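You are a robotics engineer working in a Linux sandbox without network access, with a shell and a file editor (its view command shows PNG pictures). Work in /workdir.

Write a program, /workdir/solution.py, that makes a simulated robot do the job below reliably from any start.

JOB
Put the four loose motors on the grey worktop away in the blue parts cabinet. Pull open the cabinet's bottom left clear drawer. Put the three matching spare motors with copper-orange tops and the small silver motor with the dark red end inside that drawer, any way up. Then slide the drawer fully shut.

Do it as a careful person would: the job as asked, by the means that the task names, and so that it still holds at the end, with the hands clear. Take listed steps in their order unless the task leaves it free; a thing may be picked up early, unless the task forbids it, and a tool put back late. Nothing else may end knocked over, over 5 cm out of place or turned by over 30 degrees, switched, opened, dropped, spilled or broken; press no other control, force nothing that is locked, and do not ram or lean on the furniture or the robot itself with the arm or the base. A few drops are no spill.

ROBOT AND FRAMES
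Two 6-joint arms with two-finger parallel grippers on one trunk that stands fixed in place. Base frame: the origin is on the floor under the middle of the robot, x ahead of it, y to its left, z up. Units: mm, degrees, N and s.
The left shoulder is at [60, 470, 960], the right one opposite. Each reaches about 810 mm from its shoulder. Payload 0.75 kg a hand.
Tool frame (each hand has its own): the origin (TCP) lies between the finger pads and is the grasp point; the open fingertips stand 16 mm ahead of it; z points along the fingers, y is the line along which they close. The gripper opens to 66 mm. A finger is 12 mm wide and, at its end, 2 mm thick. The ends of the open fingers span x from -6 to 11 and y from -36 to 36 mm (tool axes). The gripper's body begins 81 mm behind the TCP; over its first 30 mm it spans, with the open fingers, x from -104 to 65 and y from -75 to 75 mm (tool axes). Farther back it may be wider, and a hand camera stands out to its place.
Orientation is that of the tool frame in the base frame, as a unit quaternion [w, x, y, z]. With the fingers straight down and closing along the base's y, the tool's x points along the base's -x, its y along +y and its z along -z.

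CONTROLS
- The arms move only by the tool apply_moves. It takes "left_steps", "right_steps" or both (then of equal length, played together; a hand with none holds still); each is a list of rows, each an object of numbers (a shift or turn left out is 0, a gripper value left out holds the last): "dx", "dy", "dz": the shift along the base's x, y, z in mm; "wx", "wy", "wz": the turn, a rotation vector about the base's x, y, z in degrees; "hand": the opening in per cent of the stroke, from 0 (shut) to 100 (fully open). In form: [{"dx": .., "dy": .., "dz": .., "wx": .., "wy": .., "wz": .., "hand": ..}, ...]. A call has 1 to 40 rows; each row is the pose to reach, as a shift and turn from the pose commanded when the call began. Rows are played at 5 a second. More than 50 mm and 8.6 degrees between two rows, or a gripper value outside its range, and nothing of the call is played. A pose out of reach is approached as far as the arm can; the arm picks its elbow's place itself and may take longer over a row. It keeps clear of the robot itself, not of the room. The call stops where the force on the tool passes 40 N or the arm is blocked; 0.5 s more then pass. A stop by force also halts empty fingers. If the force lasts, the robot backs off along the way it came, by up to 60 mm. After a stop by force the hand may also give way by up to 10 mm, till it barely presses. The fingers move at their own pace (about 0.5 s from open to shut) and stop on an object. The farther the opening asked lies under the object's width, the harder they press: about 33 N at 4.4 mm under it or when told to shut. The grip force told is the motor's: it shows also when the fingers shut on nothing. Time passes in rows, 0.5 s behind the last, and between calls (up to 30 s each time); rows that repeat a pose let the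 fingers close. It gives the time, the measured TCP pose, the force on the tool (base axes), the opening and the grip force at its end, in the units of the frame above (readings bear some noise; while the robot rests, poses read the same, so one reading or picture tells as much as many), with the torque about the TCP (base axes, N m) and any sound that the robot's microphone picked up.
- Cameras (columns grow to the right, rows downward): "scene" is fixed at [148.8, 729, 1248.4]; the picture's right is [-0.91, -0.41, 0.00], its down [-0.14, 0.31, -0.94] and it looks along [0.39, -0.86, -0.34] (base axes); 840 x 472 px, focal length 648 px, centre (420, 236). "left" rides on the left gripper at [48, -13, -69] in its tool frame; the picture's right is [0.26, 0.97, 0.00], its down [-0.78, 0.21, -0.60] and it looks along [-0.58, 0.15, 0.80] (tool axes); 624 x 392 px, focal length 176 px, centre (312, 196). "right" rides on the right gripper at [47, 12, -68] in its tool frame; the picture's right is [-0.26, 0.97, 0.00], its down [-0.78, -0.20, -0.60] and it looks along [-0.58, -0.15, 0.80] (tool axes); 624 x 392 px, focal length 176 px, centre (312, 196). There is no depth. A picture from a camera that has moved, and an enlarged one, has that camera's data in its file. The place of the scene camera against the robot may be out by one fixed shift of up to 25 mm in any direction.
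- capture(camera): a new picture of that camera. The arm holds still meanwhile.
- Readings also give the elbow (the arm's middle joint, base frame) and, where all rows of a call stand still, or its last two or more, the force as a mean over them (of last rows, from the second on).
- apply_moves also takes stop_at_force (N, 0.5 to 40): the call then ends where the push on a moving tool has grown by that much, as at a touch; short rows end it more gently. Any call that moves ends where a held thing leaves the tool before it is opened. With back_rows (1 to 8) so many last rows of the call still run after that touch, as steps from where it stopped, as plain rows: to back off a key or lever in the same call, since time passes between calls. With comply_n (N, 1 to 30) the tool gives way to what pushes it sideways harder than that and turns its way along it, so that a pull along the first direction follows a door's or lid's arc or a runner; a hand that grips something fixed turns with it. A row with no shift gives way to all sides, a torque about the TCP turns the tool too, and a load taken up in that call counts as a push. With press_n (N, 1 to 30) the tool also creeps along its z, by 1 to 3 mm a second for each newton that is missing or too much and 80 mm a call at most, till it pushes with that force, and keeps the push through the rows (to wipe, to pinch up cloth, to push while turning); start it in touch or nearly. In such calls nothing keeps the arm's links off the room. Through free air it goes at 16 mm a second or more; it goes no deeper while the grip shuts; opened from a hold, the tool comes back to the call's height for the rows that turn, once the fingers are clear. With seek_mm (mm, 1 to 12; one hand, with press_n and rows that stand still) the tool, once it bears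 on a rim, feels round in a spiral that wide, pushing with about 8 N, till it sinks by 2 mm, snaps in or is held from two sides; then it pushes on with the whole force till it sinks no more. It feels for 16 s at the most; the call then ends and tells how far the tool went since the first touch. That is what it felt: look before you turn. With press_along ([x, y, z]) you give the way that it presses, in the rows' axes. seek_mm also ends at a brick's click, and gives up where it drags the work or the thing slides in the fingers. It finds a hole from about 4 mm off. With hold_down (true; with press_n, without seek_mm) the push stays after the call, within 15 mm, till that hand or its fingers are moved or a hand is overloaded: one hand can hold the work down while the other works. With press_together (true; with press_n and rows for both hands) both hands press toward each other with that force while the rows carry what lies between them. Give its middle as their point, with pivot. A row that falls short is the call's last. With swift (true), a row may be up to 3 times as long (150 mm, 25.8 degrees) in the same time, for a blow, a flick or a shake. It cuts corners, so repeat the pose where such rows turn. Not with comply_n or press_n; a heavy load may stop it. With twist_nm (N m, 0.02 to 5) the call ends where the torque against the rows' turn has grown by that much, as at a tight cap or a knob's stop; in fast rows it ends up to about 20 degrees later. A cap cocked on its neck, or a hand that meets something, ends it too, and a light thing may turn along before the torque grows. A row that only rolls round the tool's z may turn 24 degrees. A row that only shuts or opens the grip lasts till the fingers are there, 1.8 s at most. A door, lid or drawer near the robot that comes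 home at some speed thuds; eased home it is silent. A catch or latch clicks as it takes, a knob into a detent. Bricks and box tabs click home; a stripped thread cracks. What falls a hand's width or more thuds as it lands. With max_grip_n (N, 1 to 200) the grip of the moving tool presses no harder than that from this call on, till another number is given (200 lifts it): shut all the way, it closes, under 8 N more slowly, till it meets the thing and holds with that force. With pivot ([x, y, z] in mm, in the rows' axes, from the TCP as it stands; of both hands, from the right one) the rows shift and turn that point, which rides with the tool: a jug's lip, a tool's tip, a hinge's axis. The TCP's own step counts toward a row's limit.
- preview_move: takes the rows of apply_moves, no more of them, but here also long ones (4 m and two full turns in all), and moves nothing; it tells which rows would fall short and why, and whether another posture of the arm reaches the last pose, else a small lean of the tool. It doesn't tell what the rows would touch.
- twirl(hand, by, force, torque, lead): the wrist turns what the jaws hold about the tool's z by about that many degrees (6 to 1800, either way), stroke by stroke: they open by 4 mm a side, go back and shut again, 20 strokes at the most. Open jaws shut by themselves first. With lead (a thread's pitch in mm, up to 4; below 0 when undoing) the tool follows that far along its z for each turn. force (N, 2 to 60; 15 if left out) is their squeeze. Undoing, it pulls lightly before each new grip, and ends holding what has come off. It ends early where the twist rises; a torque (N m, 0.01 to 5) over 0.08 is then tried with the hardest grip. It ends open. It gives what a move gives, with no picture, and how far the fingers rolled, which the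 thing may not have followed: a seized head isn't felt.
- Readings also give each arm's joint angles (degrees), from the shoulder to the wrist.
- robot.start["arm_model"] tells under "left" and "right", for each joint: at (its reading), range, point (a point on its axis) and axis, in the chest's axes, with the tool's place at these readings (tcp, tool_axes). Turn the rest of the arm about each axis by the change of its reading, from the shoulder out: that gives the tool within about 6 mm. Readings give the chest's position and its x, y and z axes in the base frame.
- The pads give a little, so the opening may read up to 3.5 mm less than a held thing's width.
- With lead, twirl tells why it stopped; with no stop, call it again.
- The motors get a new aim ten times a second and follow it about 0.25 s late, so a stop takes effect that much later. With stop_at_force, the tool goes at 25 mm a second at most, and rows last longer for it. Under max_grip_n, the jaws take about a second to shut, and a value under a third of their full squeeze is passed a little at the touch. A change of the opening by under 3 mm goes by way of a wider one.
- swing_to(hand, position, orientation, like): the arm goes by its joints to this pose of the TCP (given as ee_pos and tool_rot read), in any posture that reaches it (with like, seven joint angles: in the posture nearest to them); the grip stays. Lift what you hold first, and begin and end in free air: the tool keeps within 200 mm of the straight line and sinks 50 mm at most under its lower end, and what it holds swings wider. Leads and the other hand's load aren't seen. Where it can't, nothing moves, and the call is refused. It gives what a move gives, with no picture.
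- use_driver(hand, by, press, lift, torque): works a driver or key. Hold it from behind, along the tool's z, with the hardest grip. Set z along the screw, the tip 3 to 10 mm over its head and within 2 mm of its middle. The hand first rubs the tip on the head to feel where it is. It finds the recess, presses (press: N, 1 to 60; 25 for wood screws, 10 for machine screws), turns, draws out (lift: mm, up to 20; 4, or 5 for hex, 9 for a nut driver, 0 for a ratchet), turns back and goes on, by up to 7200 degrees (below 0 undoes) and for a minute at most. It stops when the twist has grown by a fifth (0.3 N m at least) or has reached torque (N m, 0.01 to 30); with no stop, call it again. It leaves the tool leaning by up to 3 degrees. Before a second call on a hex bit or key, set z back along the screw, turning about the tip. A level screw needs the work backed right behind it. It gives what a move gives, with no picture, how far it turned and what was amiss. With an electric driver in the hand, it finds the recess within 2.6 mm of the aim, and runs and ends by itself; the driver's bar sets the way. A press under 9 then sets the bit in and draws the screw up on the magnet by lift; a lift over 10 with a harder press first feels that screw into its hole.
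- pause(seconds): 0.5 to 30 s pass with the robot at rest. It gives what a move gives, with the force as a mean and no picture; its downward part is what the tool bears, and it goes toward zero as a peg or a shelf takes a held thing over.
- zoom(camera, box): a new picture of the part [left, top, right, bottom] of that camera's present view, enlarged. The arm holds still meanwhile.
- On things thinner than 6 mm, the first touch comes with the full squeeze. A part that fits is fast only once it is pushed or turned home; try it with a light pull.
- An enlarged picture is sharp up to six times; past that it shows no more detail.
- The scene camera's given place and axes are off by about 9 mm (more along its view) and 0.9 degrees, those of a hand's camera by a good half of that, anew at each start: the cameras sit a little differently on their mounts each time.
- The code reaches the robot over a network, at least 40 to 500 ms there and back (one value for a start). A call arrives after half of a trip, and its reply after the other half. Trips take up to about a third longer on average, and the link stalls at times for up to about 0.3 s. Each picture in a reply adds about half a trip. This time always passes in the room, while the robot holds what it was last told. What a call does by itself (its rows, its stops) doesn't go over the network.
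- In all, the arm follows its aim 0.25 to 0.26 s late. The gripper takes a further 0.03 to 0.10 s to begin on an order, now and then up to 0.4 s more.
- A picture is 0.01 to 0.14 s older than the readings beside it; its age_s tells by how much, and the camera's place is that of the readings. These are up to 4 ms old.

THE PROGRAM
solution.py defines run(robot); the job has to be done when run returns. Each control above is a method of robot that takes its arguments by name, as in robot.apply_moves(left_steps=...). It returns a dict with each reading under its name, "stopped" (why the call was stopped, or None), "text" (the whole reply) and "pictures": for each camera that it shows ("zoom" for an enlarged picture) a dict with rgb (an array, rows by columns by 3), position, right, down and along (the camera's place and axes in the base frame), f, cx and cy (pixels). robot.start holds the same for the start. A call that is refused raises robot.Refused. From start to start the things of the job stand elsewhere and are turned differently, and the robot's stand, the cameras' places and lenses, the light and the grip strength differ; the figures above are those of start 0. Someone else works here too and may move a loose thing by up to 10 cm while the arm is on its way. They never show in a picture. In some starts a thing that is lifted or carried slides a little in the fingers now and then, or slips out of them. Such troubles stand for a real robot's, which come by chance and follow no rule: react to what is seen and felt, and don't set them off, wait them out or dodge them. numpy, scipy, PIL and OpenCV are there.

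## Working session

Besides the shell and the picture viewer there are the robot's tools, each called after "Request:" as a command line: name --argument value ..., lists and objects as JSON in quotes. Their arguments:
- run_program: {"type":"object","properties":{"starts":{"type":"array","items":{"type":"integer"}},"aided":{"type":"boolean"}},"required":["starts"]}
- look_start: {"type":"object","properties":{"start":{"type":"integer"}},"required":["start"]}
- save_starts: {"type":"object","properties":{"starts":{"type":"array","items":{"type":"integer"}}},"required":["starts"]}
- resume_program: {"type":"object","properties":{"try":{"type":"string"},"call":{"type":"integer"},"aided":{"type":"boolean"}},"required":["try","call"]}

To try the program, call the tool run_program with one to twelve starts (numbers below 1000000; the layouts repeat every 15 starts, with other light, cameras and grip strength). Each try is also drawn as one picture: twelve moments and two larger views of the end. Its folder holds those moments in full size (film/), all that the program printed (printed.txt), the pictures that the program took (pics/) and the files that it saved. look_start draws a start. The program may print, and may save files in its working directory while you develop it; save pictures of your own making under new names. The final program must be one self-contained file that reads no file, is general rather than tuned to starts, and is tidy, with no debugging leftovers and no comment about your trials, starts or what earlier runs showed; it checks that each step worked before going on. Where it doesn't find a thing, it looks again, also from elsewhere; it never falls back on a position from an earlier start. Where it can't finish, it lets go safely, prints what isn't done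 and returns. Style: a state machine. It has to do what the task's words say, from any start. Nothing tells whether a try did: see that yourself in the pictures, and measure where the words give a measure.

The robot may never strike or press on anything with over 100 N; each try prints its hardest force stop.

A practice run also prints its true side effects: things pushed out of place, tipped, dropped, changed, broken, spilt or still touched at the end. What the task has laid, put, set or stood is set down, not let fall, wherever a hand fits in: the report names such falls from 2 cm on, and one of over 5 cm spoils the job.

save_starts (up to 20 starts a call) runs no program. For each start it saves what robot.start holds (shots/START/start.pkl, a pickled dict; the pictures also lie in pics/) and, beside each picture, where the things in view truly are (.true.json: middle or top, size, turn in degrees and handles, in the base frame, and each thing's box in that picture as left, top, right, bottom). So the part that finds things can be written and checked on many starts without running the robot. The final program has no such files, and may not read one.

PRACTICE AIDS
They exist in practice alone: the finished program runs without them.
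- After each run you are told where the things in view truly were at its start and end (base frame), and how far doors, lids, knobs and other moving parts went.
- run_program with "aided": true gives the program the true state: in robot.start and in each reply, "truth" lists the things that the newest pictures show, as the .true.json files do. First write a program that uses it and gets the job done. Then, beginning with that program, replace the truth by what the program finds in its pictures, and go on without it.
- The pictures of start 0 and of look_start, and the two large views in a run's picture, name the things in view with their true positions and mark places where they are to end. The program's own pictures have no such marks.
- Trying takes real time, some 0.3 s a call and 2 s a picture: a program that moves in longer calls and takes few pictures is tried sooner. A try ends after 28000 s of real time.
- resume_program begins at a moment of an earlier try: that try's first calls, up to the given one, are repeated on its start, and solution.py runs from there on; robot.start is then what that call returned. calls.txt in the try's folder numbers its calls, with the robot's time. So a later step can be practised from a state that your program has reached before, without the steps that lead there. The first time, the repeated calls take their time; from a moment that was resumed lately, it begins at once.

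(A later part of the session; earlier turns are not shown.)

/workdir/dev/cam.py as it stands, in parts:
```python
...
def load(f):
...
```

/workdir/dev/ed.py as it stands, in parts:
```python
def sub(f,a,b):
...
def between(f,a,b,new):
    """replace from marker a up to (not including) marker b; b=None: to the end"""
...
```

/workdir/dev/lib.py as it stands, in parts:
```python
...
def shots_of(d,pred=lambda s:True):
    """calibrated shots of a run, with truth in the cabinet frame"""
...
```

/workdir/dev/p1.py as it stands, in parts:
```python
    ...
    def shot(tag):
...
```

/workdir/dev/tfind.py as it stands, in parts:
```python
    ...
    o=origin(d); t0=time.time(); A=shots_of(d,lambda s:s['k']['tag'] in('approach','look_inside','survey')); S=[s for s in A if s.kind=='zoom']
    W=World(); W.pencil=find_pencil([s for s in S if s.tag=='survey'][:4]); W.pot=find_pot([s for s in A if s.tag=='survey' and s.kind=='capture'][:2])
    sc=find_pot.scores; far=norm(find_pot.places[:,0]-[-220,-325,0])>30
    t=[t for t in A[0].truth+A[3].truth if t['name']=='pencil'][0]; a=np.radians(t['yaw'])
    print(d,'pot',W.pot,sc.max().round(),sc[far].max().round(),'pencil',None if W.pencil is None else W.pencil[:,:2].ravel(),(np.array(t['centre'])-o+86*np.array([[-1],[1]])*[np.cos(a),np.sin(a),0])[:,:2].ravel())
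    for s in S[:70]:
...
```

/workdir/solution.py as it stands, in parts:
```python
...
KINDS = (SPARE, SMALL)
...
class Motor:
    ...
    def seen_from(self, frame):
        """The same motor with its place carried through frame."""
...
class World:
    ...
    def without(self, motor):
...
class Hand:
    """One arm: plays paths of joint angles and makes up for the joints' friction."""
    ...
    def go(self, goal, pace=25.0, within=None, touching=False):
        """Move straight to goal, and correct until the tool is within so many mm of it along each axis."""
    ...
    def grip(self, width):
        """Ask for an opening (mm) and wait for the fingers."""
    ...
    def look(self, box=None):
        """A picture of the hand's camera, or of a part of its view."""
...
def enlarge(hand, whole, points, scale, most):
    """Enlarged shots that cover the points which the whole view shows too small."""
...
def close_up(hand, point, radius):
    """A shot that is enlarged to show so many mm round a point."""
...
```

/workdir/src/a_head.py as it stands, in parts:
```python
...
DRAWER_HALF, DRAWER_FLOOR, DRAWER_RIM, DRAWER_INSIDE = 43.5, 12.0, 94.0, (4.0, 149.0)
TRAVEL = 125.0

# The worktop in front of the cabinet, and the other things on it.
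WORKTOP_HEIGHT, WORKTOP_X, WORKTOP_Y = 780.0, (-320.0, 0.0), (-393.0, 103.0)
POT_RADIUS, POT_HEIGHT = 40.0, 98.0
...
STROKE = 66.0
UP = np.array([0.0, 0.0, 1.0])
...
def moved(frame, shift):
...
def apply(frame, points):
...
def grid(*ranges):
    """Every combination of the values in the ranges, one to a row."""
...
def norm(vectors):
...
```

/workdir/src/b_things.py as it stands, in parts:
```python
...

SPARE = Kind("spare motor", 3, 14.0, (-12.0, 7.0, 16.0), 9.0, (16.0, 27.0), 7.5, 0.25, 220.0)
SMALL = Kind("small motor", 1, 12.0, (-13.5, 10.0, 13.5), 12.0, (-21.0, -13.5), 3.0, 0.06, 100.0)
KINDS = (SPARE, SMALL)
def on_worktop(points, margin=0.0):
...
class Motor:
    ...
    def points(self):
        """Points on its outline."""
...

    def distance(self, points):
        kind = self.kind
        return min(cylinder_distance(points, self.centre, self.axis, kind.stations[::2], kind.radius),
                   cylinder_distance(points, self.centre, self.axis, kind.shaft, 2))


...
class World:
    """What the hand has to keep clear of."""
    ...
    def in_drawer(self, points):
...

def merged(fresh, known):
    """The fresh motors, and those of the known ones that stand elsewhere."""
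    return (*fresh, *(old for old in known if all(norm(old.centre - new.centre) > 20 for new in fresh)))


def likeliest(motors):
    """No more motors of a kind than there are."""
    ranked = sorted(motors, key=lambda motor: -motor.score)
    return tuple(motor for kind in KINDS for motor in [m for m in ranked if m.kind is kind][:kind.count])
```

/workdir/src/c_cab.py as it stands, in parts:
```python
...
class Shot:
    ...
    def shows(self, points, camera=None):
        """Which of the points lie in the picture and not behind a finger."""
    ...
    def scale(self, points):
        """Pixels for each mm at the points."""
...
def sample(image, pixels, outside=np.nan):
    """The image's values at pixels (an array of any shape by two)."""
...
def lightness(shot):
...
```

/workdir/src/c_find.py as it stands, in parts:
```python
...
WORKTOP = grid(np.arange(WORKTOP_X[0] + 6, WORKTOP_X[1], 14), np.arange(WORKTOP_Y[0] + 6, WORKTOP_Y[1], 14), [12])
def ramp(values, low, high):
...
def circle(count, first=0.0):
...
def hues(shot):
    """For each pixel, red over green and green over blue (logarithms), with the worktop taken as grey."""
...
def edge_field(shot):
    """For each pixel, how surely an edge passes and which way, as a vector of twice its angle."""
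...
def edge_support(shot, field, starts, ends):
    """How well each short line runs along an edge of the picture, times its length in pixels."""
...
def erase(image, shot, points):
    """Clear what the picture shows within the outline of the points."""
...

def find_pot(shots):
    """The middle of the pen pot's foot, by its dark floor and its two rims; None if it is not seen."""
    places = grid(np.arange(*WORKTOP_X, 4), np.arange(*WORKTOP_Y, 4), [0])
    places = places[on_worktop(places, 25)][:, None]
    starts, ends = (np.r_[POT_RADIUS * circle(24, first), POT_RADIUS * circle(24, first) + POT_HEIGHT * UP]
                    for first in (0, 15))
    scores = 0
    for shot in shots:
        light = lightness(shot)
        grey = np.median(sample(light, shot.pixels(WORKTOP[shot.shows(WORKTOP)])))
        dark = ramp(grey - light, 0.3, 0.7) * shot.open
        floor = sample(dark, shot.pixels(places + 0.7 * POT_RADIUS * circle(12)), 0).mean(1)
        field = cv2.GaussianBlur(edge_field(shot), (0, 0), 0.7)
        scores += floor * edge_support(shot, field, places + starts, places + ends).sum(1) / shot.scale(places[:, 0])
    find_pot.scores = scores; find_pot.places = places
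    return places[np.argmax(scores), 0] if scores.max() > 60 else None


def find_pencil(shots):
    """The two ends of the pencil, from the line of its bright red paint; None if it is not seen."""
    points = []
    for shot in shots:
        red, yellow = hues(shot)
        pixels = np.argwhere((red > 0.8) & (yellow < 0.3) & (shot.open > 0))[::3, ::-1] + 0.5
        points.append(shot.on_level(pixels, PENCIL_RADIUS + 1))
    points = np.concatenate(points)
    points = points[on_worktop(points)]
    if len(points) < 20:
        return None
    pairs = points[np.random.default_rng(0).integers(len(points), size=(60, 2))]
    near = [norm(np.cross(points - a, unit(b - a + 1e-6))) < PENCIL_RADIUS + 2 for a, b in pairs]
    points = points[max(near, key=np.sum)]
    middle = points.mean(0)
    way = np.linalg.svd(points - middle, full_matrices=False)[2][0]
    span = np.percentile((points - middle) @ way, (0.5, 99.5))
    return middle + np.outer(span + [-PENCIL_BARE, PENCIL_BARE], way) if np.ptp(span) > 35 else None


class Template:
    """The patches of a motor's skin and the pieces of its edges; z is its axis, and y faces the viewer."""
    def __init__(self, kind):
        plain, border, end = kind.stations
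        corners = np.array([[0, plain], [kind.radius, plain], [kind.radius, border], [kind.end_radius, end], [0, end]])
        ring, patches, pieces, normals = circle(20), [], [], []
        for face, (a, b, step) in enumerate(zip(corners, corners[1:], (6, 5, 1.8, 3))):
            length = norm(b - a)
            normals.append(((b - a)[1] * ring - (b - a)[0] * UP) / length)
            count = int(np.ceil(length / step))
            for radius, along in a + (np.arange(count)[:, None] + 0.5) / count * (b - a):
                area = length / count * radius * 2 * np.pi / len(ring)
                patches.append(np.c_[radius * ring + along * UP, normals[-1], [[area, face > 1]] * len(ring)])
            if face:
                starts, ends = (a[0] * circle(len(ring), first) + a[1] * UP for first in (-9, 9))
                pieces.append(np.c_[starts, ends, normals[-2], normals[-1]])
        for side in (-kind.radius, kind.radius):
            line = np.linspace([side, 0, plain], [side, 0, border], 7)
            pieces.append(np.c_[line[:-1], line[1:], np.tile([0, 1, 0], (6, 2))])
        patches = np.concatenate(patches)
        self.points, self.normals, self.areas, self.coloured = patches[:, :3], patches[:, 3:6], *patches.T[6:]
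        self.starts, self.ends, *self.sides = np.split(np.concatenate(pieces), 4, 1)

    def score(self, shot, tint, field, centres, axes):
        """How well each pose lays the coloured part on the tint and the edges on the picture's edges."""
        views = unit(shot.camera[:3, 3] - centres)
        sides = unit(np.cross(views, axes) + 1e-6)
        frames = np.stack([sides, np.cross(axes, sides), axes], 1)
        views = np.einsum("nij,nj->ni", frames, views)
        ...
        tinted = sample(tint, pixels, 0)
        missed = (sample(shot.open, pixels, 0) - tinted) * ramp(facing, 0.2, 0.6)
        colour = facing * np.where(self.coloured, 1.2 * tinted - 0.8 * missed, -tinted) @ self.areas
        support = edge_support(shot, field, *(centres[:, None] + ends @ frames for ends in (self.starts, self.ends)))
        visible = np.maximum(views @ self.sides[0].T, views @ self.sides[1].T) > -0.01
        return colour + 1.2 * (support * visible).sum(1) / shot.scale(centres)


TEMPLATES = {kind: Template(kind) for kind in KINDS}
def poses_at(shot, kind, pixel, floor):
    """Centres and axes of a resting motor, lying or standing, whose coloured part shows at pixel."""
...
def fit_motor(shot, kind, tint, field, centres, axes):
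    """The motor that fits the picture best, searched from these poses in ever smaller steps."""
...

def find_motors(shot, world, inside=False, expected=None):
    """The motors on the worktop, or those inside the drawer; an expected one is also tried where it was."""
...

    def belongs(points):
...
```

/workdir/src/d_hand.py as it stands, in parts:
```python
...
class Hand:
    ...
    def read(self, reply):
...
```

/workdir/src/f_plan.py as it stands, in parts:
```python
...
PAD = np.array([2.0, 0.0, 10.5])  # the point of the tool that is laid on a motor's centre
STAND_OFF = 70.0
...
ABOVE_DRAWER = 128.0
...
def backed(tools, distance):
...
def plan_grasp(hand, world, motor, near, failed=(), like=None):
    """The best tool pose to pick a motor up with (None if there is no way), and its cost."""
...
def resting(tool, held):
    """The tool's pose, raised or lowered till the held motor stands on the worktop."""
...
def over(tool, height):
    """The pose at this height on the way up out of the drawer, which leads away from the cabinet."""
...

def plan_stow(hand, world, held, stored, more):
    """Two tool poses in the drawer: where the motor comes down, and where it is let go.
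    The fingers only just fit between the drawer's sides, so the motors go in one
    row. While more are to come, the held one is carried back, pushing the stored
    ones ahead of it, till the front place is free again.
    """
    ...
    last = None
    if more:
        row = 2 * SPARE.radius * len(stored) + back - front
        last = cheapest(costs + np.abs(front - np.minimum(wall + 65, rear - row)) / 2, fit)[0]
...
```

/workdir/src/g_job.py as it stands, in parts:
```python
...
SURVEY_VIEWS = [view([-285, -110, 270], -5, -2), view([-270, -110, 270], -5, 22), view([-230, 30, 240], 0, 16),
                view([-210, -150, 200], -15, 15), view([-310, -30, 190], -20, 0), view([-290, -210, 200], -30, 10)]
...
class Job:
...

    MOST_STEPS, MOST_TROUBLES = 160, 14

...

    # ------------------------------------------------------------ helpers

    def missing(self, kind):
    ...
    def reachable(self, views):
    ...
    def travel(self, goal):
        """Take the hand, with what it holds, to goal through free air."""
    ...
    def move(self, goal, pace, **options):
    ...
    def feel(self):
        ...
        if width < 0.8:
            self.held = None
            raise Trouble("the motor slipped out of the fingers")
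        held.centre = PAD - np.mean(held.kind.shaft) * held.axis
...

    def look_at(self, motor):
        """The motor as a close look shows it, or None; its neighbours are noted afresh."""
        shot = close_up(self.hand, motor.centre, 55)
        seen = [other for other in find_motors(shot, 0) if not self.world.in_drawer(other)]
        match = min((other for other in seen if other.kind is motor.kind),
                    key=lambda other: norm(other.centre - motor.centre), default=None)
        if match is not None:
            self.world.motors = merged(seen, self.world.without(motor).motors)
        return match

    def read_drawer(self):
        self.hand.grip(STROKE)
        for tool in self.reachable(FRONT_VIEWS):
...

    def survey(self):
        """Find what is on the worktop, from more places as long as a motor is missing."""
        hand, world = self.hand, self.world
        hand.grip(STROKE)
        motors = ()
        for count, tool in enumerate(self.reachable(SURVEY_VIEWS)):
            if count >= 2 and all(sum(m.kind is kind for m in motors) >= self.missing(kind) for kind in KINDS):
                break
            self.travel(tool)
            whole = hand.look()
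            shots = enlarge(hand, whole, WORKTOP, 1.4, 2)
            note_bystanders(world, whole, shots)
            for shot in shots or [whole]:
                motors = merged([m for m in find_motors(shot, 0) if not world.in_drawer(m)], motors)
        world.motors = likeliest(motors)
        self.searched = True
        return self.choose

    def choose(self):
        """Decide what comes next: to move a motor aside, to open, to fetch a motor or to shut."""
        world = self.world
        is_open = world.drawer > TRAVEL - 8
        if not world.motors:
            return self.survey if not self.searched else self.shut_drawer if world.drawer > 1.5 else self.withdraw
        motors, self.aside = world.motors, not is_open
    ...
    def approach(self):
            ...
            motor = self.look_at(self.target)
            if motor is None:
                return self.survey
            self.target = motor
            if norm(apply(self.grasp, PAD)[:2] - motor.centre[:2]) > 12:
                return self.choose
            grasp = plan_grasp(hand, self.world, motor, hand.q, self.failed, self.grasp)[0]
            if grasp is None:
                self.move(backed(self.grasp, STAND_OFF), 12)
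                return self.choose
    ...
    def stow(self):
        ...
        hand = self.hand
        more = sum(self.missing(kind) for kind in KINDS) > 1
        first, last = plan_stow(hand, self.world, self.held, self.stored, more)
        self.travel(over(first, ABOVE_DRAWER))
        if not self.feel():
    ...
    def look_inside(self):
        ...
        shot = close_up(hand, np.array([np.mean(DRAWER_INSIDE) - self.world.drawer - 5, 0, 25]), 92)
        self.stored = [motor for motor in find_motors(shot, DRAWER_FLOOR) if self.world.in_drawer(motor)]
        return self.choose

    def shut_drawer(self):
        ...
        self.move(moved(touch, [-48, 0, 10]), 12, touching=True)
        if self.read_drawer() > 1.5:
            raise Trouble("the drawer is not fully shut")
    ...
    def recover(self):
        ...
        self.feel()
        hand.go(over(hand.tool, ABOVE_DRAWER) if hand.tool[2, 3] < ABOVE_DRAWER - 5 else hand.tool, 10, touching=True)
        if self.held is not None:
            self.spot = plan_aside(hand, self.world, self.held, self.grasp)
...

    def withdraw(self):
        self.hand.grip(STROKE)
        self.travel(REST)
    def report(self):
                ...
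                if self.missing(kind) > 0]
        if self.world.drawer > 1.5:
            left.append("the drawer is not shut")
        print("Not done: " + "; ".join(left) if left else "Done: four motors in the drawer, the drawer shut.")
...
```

```bash
cd /workdir; python3 - <<'EOF'
import sys; sys.path.insert(0,'dev')
from ed import sub, between
sub('src/b_things.py','(-12.0, 7.0, 16.0), 9.0, (16.0, 27.0), 7.5, 0.25, 220.0)','(-12.0, 8.5, 15.0), 9.3, (15.0, 27.0), 7.5, 0.2, 190.0)')
s=open('src/c_find.py').read()
s=s[:s.index('def find_motors(')]+'''def motor_tints(shot, pencil):
    """For each kind of motor, how surely each pixel has its colour; below 0 where it cannot be."""
    red, yellow = hues(shot)
    copper = ramp(red + yellow, 0.5, 0.8) * ramp(yellow - 0.25 * red, 0, 0.12)
    paint = cv2.dilate(np.float32((red > 0.88) & (yellow < 0.3)), np.ones((9, 9)))
    dark_red = ramp(red - np.maximum(yellow, 0), 0.08, 0.22) * ramp(yellow, 0.3, 0.18) * (1 - paint)
    if pencil is not None:
        line = np.linspace(*pencil, 20)
        for piece in np.stack([line[:-1], line[1:]], 1)[shot.shows(line[:-1]) | shot.shows(line[1:])]:
            erase(dark_red, shot, (piece[:, None] + grid((-4, 4), (-4, 4), (-4, 3))).reshape(-1, 3))
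    return {SPARE: copper * shot.open, SMALL: (dark_red - 0.6 * copper) * shot.open}


def find_motors(shot, world, inside=False, expected=None):
    """The motors on the worktop, or those inside the drawer; an expected one is also tried where it was."""
    floor = DRAWER_FLOOR if inside else 0.0
    places = np.stack(np.meshgrid(np.arange(WORKTOP_X[0] - 15, 40, 1.5),
                                  np.arange(WORKTOP_Y[0] - 15, WORKTOP_Y[1] + 15, 1.5), floor + 22), -1)[:, :, 0]
    pixels, field, fits = shot.pixels(places), edge_field(shot), []
    for kind, tint in motor_tints(shot, world.pencil).items():
        if expected is not None and expected.kind is kind:
            fits.append(fit_motor(shot, kind, tint, field, expected.centre[None], expected.axis[None]))
        untried = world.in_drawer(places) == inside
        for _ in range(kind.count + 3):
            density = cv2.GaussianBlur(sample(tint, pixels, 0), (0, 0), kind.spot / 1.5) * untried
            peak = np.unravel_index(np.argmax(density), density.shape)
            if density[peak] < kind.least_density:
                break
            untried &= norm(places - places[peak]) > 16
            fits.append(fit_motor(shot, kind, tint, field, *poses_at(shot, kind, pixels[peak], floor)))
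            if fits[-1].score > kind.least_score:
                erase(tint, shot, fits[-1].body())
    motors = [motor for motor in distinct(fits)
              if motor.score > motor.kind.least_score and world.in_drawer(motor.centre) == inside
              and (inside or on_worktop(motor.centre)) and shot.shows(motor.body()).mean() > 0.7]
    for m in fits: m.ok = m in motors; m.seed = 0; ALL.append(m)
    return motors
ALL=[]
'''
s=s.replace('missed = (sample(shot.open, pixels, 0) - tinted) * ramp(facing, 0.2, 0.6)','missed = (sample(shot.open, pixels, 0) - tinted) * ramp(facing, 0.2, 0.6)').replace('1.2 * tinted - 0.8 * missed, -tinted)','1.2 * tinted - 0.8 * missed, -np.abs(tinted))')
a=s.index('def find_pot('); b=s.index('def find_pencil(')
s=s[:a]+'''def find_pot(shot):
    """The middle of the pen pot's foot, by its dark floor and its two rims; None if it is not seen."""
    places = grid(np.arange(*WORKTOP_X, 4), np.arange(*WORKTOP_Y, 4), [0])
    places = places[on_worktop(places, 25)]
    rims = (places[:, None] + np.r_[ring, ring + POT_HEIGHT * UP]
            for ring in (POT_RADIUS * circle(24, first) for first in (0, 15)))
    edges = edge_support(shot, cv2.GaussianBlur(edge_field(shot), (0, 0), 0.7), *rims).sum(1) / shot.scale(places)
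    light = lightness(shot)
    dark = ramp(np.median(sample(light, shot.pixels(WORKTOP[shot.shows(WORKTOP)]))) - light, 0.3, 0.7) * shot.open
    scores = edges * sample(dark, shot.pixels(places[:, None] + 0.7 * POT_RADIUS * circle(12)), 0).mean(1)
    find_pot.scores = scores; find_pot.places = places
    return places[np.argmax(scores)] if scores.max() > 200 else None


'''+s[b:]
open('src/c_find.py','w').write(s)
sub('src/b_things.py','''    def distance(self, points):
        kind = self.kind
''','''    def body(self):
        """Points on its outline, without the shaft."""
        return self.points()[:36]

    def distance(self, points):
        kind = self.kind
''')
between('src/b_things.py','def merged(','def likeliest(','''def distinct(motors):
    """The motors, leaving out each that overlaps a better seen one."""
    kept = []
    for motor in sorted(motors, key=lambda motor: -motor.score):
        if not any(motor.overlaps(other) for other in kept):
            kept.append(motor)
    return kept


def merged(fresh, known):
    """The fresh motors, and those of the known ones that stand elsewhere."""
    return (*fresh, *(old for old in known if not any(old.overlaps(new) for new in fresh)))


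''')
sub('src/b_things.py','''    def distance(self, points):
        kind = self.kind
''','''    def overlaps(self, other):
        """Whether the two share their middle or their coloured part, and so are one."""
        tips = [motor.centre + motor.kind.stations[1] * motor.axis for motor in (self, other)]
        return norm(self.centre - other.centre) < 18 or (self.kind is other.kind and norm(tips[0] - tips[1]) < 12)

    def distance(self, points):
        kind = self.kind
''')
s=open('dev/tfind.py').read()
s=s.replace("W.pot=find_pot([s for s in A if s.tag=='survey' and s.kind=='capture'][:2])\n    sc=find_pot.scores; far=norm(find_pot.places[:,0]-[-220,-325,0])>30","sc=[]\n    for s in [s for s in A if s.tag=='survey' and s.kind=='capture'][:8]: find_pot(s); far=norm(find_pot.places-[-220,-325,0])>20; sc.append('%d/%d'%(find_pot.scores[~far].max(),find_pot.scores[far].max()))")
s=s.replace("W.pot,sc.max().round(),sc[far].max().round(),'pencil',None if W.pencil is None else W.pencil[:,:2].ravel(),(np.array(t['centre'])-o+86*np.array([[-1],[1]])*[np.cos(a),np.sin(a),0])[:,:2].ravel())","*sc)")
open('dev/tfind.py','w').write(s)
EOF
grep -n "def likeliest" -B8 -A5 src/b_things.py; cat dev/ed.py
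export OMP_NUM_THREADS=1 OPENBLAS_NUM_THREADS=1; rm -f /tmp/R*.pkl
(python3 dev/tfind.py runs/011_start14 runs/011_start4 runs/011_start2 runs/009_start13 &  python3 dev/tfind.py runs/010_start9 runs/010_start10 runs/010_start0 runs/010_start1; wait)
python3 dev/tf2.py "M[:4]+top(F,'score',5)+top([r for r in N if r['kind']=='sm' and r['err']>26],'score',5)+top([r for r in N if r['kind']=='sp' and r['err']>26],'score',4)"
```

```text
137-    return kept
138-
139-
140-def merged(fresh, known):
141-    """The fresh motors, and those of the known ones that stand elsewhere."""
142-    return (*fresh, *(old for old in known if not any(old.overlaps(new) for new in fresh)))
143-
144-
145:def likeliest(motors):
146-    """No more motors of a kind than there are."""
147-    ranked = sorted(motors, key=lambda motor: -motor.score)
148-    return tuple(motor for kind in KINDS for motor in [m for m in ranked if m.kind is kind][:kind.count])
def sub(f,a,b):
    f='/workdir/'+f; s=open(f).read(); assert s.count(a)==1,(f,a,s.count(a)); open(f,'w').write(s.replace(a,b))
def between(f,a,b,new):
    """replace from marker a up to (not including) marker b; b=None: to the end"""
    f='/workdir/'+f; s=open(f).read(); assert s.count(a)==1,(f,a,s.count(a)); i=s.index(a); j=len(s) if b is None else s.index(b,i+1)
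    open(f,'w').write(s[:i]+new+s[j:])
runs/011_start14 pot 326/67 541/180 334/85 545/171 343/82 550/173
runs/011_start4 pot 333/78 418/161 1/17 472/118 0/50 318/80 478/138 2/29
runs/011_start2 pot 519/176 5/52 0/51 514/184 2/62 0/51 504/188 4/30
runs/009_start13 pot 320/81 591/163 17/35 506/113 0/54 312/67 585/180 10/44
runs/010_start9 pot 328/98 524/169 0/65 497/108 0/66 343/85 571/152 7/72
runs/010_start10 pot 329/82 602/178 8/17 601/114 0/51
runs/010_start0 pot 281/69 574/166 306/79 514/178 311/77 556/186 286/75 518/161
runs/010_start1 pot 444/133 2/22 0/23 522/144 0/17 0/17
sp survey 67 false 0 miss 0 err [0.8 4.8 7.4] ang [0.  4.7] score [231.5 489.5 675. ] rejected 42 [ 30.2 539.3 556.3]
sp approach 85 false 0 miss 0 err [1.1 1.8 7.5] ang [0.  1.6] score [324.6 573.3 792. ] rejected 84 [791.7 847.5 866.5]
sp look_inside 90 false 0 miss 0 err [0.7 1.3 1.7] ang [0. 0.] score [571.7 591.  705.2] rejected 0 
sm survey 52 false 0 miss 0 err [0.9 1.8 2.6] ang [5.1 5.5] score [147.2 166.5 273.1] rejected 10 [ 22.1  80.3 106.7]
sm approach 20 false 1 miss 1 err [1.2 4.  4.9] ang [1.5 3.1] score [128.3 128.4 188.1] rejected 21 [178.3 237.3 246.9]
sm look_inside 9 false 0 miss 1 err [0.9 1.2 1.3] ang [1.8 2.2] score [110.3 123.8 155.9] rejected 30 [46.1 59.6 66.4]
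12
```

View /workdir/dev/m.png

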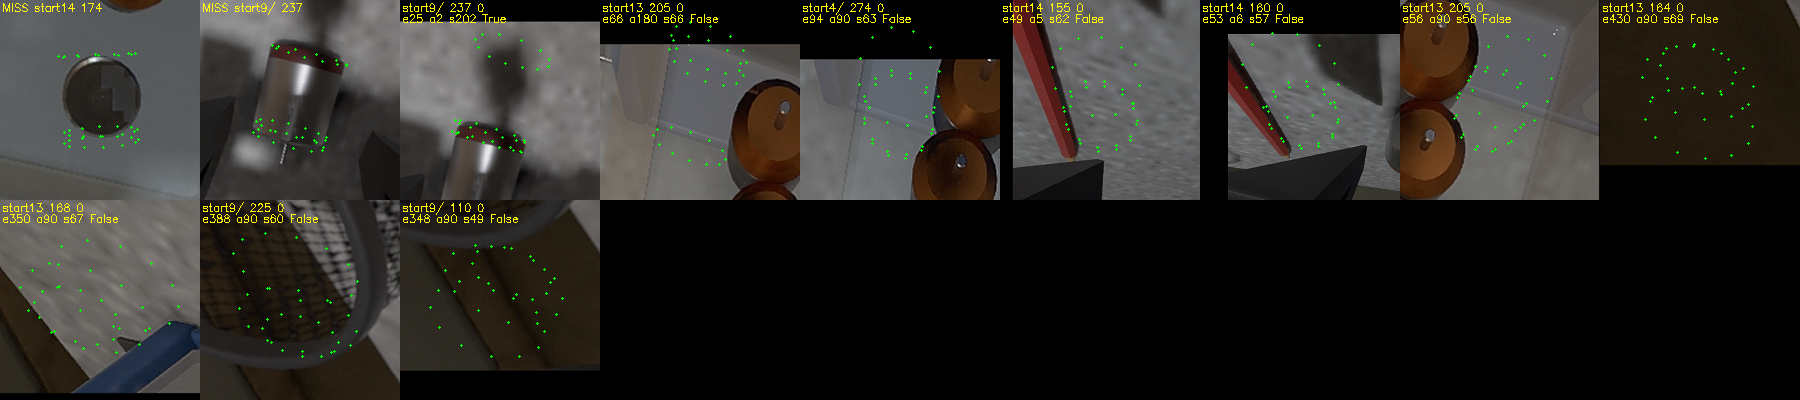

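```bash
cd /workdir; python3 - <<'EOF'
import sys; sys.path.insert(0,'dev')
from ed import sub, between
between('src/c_find.py','        for side in (-kind.radius, kind.radius):','        patches = np.concatenate(patches)','''        lines = [(kind.radius * way, plain, border) for way in circle(16)[:9]]
        for offset, first, last in lines + [([side, 0, 0], *kind.shaft) for side in (-1, 1)]:
            line = offset + np.linspace(first, last, 6)[:, None] * UP
            pieces.append(np.c_[line[:-1], line[1:], np.tile([0, 1, 0], (5, 2))])
            weights += [0.4 if offset[1] > 1 else 1] * 5
        self.weights = np.array(weights)
''')
sub('src/c_find.py','ring, patches, pieces, normals = circle(20), [], [], []','ring, patches, pieces, normals, weights = circle(20), [], [], [], []')
sub('src/c_find.py','''normals[-2], normals[-1]])
''','''normals[-2], normals[-1]])
                weights += [1] * len(ring)
''')
sub('src/c_find.py','(support * visible).sum(1) / shot.scale(centres)','(support * visible) @ self.weights / shot.scale(centres)')
EOF
cat > dev/t21.py <<'EOF'
from lib import *
R=sum((pickle.load(open(f,'rb')) for f in glob.glob('/tmp/R*.pkl')),[])
fs={r['file']:r for r in R if not r.get('miss') and r['kind']=='sm' and r['ok']}
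keep=[f for i,f in enumerate(sorted(fs)) if fs[f]['tag']!='survey' or i%3==0]
D=[]
for d in sorted({f.split('/pics')[0] for f in keep}):
    for s in shots_of(d,lambda s:s['file'] in keep):
        r=fs[s.file]; ms=[m for m in find_motors(s,World(drawer=125*(r['tag']=='look_inside')),r['tag']=='look_inside') if m.kind is SMALL and norm(m.centre-r['c'])<30]
        if ms: D.append((s,motor_tints(s,None)[SMALL],edge_field(s),ms[0]))
print(len(D))
for st,er in eval(sys.argv[1]):
    k=replace(SMALL,stations=st,end_radius=er); TEMPLATES[k]=Template(k)
    sc=np.array([(fit_motor(s,k,t,f,m.centre[None],m.axis[None]).score,fit_motor(s,k,t,f,m.centre[None]+23*m.axis,-m.axis[None]).score) for s,t,f,m in D])
    print(st,er,'true',np.percentile(sc[:,0],[0,10,50]),sc[:,0].mean().round(1),'margin',np.percentile(sc[:,0]-sc[:,1],[0,10,50]))
EOF
export OMP_NUM_THREADS=1;(python3 dev/t21.py "[((-13.5,10,13.5),12),((-13.5,9.3,13.5),12),((-13,9.5,13.5),12),((-12.5,9.5,13.5),12)]" & python3 dev/t21.py "[((-13.5,9.3,13.5),11.3),((-13,9.5,14),11.3),((-12.5,9.5,14),11.3),((-12,9.5,14),11.5)]"; wait)
```

```text
47
(-13.5, 10, 13.5) 12 true [163.7 206.2 255.1] 276.9 margin [ 24.9  99.4 202.9]
(-13.5, 9.3, 13.5) 12 true [172.6 199.5 256.5] 279.7 margin [ 48.6 111.2 212. ]
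(-13, 9.5, 13.5) 12 true [177.9 206.7 263.6] 287.3 margin [ 47.7 109.6 225.9]
(-12.5, 9.5, 13.5) 12 true [179.4 213.2 259.4] 288.8 margin [ 48.7 105.8 213.2]
47
(-13.5, 9.3, 13.5) 11.3 true [172.7 205.7 264.1] 284.8 margin [ 56.8 113.5 222.7]
(-13, 9.5, 14) 11.3 true [176.4 204.7 263.2] 283.6 margin [ 66.  113.9 225.1]
(-12.5, 9.5, 14) 11.3 true [176.8 214.6 265. ] 286.9 margin [ 67.7 106.6 223. ]
(-12, 9.5, 14) 11.5 true [160.3 210.  253.6] 282.0 margin [ 61.2  96.9 210.7]
```

```bash
cd /workdir; python3 - <<'EOF'
import sys; sys.path.insert(0,'dev')
from ed import sub, between
sub('src/b_things.py','(-13.5, 10.0, 13.5), 12.0, (-21.0, -13.5), 3.0, 0.06, 100.0)','(-13.0, 9.5, 13.5), 11.4, (-21.0, -13.0), 3.0, 0.06, 115.0)')
EOF
export OMP_NUM_THREADS=1 OPENBLAS_NUM_THREADS=1; rm -f /tmp/R*.pkl
(python3 dev/tfind.py runs/011_start14 runs/011_start4 runs/011_start2 runs/009_start13 &  python3 dev/tfind.py runs/010_start9 runs/010_start10 runs/010_start0 runs/010_start1; wait) >/dev/null
python3 dev/tf2.py "M[:4]+top(F,'score',5)+top([r for r in N if r['kind']=='sm' and r['err']>26],'score',5)+top([r for r in N if r['kind']=='sp' and r['err']>26],'score',4)"; python3 - <<'EOF'
import pickle,glob
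R=sum((pickle.load(open(f,'rb')) for f in glob.glob('/tmp/R*.pkl')),[])
for k in('sm','sp'): print(k,sorted([round(r['score']) for r in R if not r.get('miss') and r['kind']==k and r['err']>26 and not r['ind']])[-8:])
EOF
```

```text
sp survey 67 false 0 miss 0 err [0.8 4.9 7.1] ang [0.1 1.3] score [278.6 521.6 677.8] rejected 42 [ 25.5 544.6 557.6]
sp approach 85 false 0 miss 0 err [1.1 1.7 7.5] ang [0.  1.3] score [425.  579.7 795.7] rejected 84 [795.2 850.1 871.2]
sp look_inside 90 false 0 miss 0 err [0.7 1.3 1.7] ang [0. 0.] score [584.5 606.1 716.7] rejected 0 
sm survey 52 false 0 miss 0 err [1.  1.5 3. ] ang [2.5 5.2] score [164.3 212.3 348.4] rejected 10 [23.4 59.8 60.7]
sm approach 22 false 0 miss 0 err [1.2 3.5 5. ] ang [1.5 2.7] score [138.1 193.4 269. ] rejected 21 [258.9 342.5 352.1]
sm look_inside 9 false 0 miss 1 err [0.7 1.1 1.1] ang [1.5 1.6] score [152.2 176.6 230.3] rejected 33 [44.6 65.8 78.2]
10
sm [64, 65, 67, 69, 77, 78, 89, 162]
sp [40, 45, 46, 46, 47, 60, 70, 74]
```

```bash
cd /workdir; python3 - <<'EOF'
import sys; sys.path.insert(0,'dev')
from ed import sub, between
sub('src/c_find.py','''    for m in fits: m.ok = m in motors; m.seed = 0; ALL.append(m)
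    return motors
ALL=[]
''','''    return motors
''')
sub('src/c_find.py','''    motors = [motor for motor in distinct(fits)
              if motor.score > motor.kind.least_score and world.in_drawer(motor.centre) == inside
              and (inside or on_worktop(motor.centre)) and shot.shows(motor.body()).mean() > 0.7]
    return motors
''','''    return [motor for motor in distinct(fits)
            if motor.score > motor.kind.least_score and world.in_drawer(motor.centre) == inside
            and (inside or on_worktop(motor.centre)) and shot.shows(motor.body()).mean() > 0.7]
''')
sub('src/c_find.py','''    find_pot.scores = scores; find_pot.places = places
''','')
sub('src/c_find.py','scores.max() > 200 else','scores.max() > 230 else')
f='src/g_job.py'
between(f,'    MOST_STEPS, MOST_TROUBLES','    # ------------------------------------------------------------ helpers','''    MOST_STEPS, MOST_TROUBLES, MOST_REPEATS = 200, 16, 7

    def __init__(self, robot):
        self.robot = robot
        self.hand, self.other = Hand(robot, "left"), Hand(robot, "right")
        self.world = World()
        self.stowed = []  # the kinds of the motors that are in the drawer
        self.stored = ()  # the motors as last seen in the drawer
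        self.failed = []  # grasps that came to nothing
        self.vanished = []  # places where a close look showed no motor
        self.troubles = []
        self.target = self.grasp = self.held = self.spot = self.released = None
        self.aside = False  # the target is only to be moved out of the drawer's way
        self.searched = False  # the worktop was searched after the last motor left it

    def run(self):
        state, steps = self.prepare, 0
        while state is not None:
            steps += 1
            try:
                state = state()
            except (Trouble, self.robot.Refused) as trouble:
                print("Trouble:", trouble)
                self.troubles.append(str(trouble))
                state = self.after_trouble(state)
            if state == self.choose and steps > self.MOST_STEPS:
                state = self.withdraw
        self.report()

    def after_trouble(self, state):
        """The state that follows one which went wrong."""
        if state in (self.withdraw, self.let_go) or not self.hand.calibration.sightings:
            return None
        if len(self.troubles) > self.MOST_TROUBLES or self.troubles.count(self.troubles[-1]) > self.MOST_REPEATS:
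            return self.let_go
        return self.recover

''')
between(f,'    def look_at(self, motor):','    def read_drawer','''    def look_at(self, motor):
        """The motor as a close look shows it, or None if it is not there; its neighbours are noted afresh."""
        seen = find_motors(close_up(self.hand, motor.centre, 55), self.world, expected=motor)
        for match in seen:
            if match.kind is motor.kind and match.overlaps(motor):
                self.world.motors = merged(seen, self.world.without(motor).motors)
                return match
        self.vanished.append(motor.centre)
        self.failed.append(self.grasp)
        return None

''')
between(f,'    def survey(self):','    def choose(self):','''    def survey(self):
        """Find what is on the worktop, from more places as long as something is missing."""
        hand, world = self.hand, self.world
        hand.grip(STROKE)
        shots, motors = [], []
        for count, tool in enumerate(self.reachable(SURVEY_VIEWS), 1):
            self.travel(tool)
            whole = hand.look()
            tiles = enlarge(hand, whole, WORKTOP, 1.15, 4) or [whole]
            shots += tiles
            pot, pencil = find_pot(whole), find_pencil(shots)
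            world.pot = world.pot if pot is None else pot
            world.pencil = world.pencil if pencil is None else pencil
            motors += [motor for tile in tiles for motor in find_motors(tile, world)
                       if sum(norm(motor.centre - place) < 10 for place in self.vanished) < 3]
            world.motors = likeliest(distinct(motors))
            if count >= 2 and world.pot is not None and all(
                    sum(motor.kind is kind for motor in world.motors) >= self.missing(kind) for kind in KINDS):
                break
        self.searched = True
        return self.choose

''')
sub(f,'''            self.target = motor
            if norm(apply(self.grasp, PAD)[:2] - motor.centre[:2]) > 12:
                return self.choose
            grasp = plan_grasp(hand, self.world, motor, hand.q, self.failed, self.grasp)[0]
            if grasp is None:
''','''            self.target = motor
            grasp = plan_grasp(hand, self.world, motor, hand.q, self.failed, self.grasp)[0]
            if grasp is None or norm(grasp[:2, 3] - self.grasp[:2, 3]) > 12:
''')
sub(f,'''            if motor is None:
                return self.survey
''','''            if motor is None:
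                self.move(backed(self.grasp, STAND_OFF), 12)
                return self.survey
''')
sub(f,'''        more = sum(self.missing(kind) for kind in KINDS) > 1
        first, last = plan_stow(hand, self.world, self.held, self.stored, more)
''','''        first, last = plan_stow(hand, self.world, self.held, self.stored, len(self.stowed))
''')
sub(f,'self.stored, more)','self.stored, len(self.stowed))')
sub(f,'''        self.held = None
        hand.grip(2 * SPARE.radius + 2.5)''','''        self.released, self.held = self.held.seen_from(hand.tool), None
        hand.grip(2 * SPARE.radius + 2.5)''')
sub(f,'''        self.stored = [motor for motor in find_motors(shot, DRAWER_FLOOR) if self.world.in_drawer(motor)]
        return self.choose
''','''        self.stored = likeliest(find_motors(shot, self.world, inside=True))
        for kind in KINDS:
            self.stowed += [kind] * (sum(motor.kind is kind for motor in self.stored) - self.stowed.count(kind))
        if len(self.stored) < len(self.stowed) and self.released is not None:
            self.stored = merged(self.stored, [self.released])
        return self.choose
''')
sub(f,'''    def withdraw(self):
''','''    def let_go(self):
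        """When giving up: lower what is held till it rests, release it and lift the hand."""
        hand = self.hand
        if self.held is not None:
            floor = DRAWER_FLOOR if self.world.in_drawer(hand.tool[:3, 3]) else 0
            hand.go(moved(resting(hand.tool, self.held), floor * UP), 5, touching=True)
            self.held = None
            hand.grip(hand.width + 5)
        hand.go(over(hand.tool, max(ABOVE_DRAWER, hand.tool[2, 3])), 10, touching=True)
        return self.withdraw

    def withdraw(self):
''')
sub(f,'''        hand.go(over(hand.tool, ABOVE_DRAWER) if hand.tool[2, 3] < ABOVE_DRAWER - 5 else hand.tool, 10, touching=True)
''','''        hand.go(raised(hand.tool), 10, touching=True)
''')
sub(f,'hand.go(over(hand.tool, max(ABOVE_DRAWER, hand.tool[2, 3])), 10, touching=True)','hand.go(raised(hand.tool), 10, touching=True)')
sub(f,'''        if self.world.drawer > 1.5:
            left.append''','''        left += [f"a {motor.kind.name} still on the worktop" for motor in self.world.motors if not left]
        if self.world.drawer > SHUT:
            left.append''')
sub(f,'self.shut_drawer if world.drawer > 1.5 else','self.shut_drawer if world.drawer > SHUT else')
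sub(f,'self.read_drawer() > 1.5','self.read_drawer() > SHUT')
sub('src/a_head.py','TRAVEL = 125.0\n','TRAVEL, SHUT = 125.0, 1.8  # how far the drawer comes out, and up to where it counts as shut\n')
f='src/f_plan.py'
sub(f,'def plan_stow(hand, world, held, stored, more):','''def raised(tool):
    """The pose lifted clear of the drawer and the worktop, unless it is already."""
    return over(tool, ABOVE_DRAWER) if tool[2, 3] < ABOVE_DRAWER - 5 else tool


def plan_stow(hand, world, held, stored, count):''')
sub(f,'''    if more:
        row = 2 * SPARE.radius * len(stored) + back - front''','''    if count + 1 < sum(kind.count for kind in KINDS):
        row = 2 * SPARE.radius * count + back - front''')
sub(f,'''row. While more are to come, the held one is carried back, pushing the stored
    ones ahead of it, till the front place is free again.''','''row. While more are to come, the held one is carried back, pushing the count
    stored ones ahead of it, till the front place is free again.''')
EOF
grep -n "in_drawer(" src/*.py; cat dev/tplan.py | head -30; python3 dev/build.py dev/trace.py dev/wrap.py; python3 -m pyflakes solution.py 2>&1 | head
```

```text
src/b_things.py:123:    def in_drawer(self, points):
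src/c_find.py:178:        untried = world.in_drawer(places) == inside
src/c_find.py:189:            if motor.score > motor.kind.least_score and world.in_drawer(motor.centre) == inside
src/g_job.py:342:            floor = DRAWER_FLOOR if self.world.in_drawer(hand.tool[:3, 3]) else 0
exec(open('/workdir/dev/lib.py').read())
import time
class Fake: pass
def setup(k):
    r=Fake(); r.start=pickle.load(open(f'/workdir/shots/{k}/start.pkl','rb')); H=Hand(r,'left')
    T={}
    for f in glob.glob(f'/workdir/shots/{k}/pics/*.true.json'):
        for t in json.load(open(f))['things']: T[t['name'],tuple(t['centre'])]=t
    T=list(T.values()); o=np.array([t for t in T if t['name']=='bottom left parts cabinet drawer'][0]['centre'])-[75,0,40]
    H.calibration.values[21:24]=o-[650,200,780]
    ms=[];W=World()
    for t in T:
        c=np.array(t['centre'])-o; a=np.radians(t.get('yaw',0))
        if t['name']=='spare motor': ms.append(Motor(SPARE,np.r_[c[:2],12],UP))
        if t['name']=='small brushed motor': ms.append(Motor(SMALL,c,np.array([np.sin(a),-np.cos(a),0])))
        if t['name']=='pen pot': W.pot=np.r_[c[:2],0]
        if t['name']=='pencil': W.pencil=c+86*np.array([[-1],[1]])*[np.cos(a),np.sin(a),0]
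    W.motors=tuple(ms); return H,W
def desc(g): z=g[:3,2]; return 'h%.0f t%.0f f%d'%(np.degrees(np.arctan2(z[1],z[0])),np.degrees(np.arccos(-z[2])),g[2,0]>0)
if __name__=='__main__':
  for k in range(15):
    H,W=setup(k); near=H.calibration.joints(pose([-80,0,130],aim(0,19,180))); t0=time.time(); s='%d '%k
    for m in W.motors:
        g,c=plan_grasp(H,replace(W,drawer=125,motors=(m,)),m,near); way=W.in_drawer_way(m)
        if way or c>6:
            g0,c0=plan_grasp(H,W,m,near); s+='| %s %s open %.1f shut %.1f %s '%(m.kind.name[:5],m.centre[:2],c,c0,desc(g0) if g0 is not None else '')
        else: s+='| %.1f %s '%(c,desc(g))
    print(s,'%.1fs'%(time.time()-t0))
    if k in(0,1,2,8):
        st=[]; H.width=27.5; W.drawer=124.5
python3.13: No module named pyflakes
```

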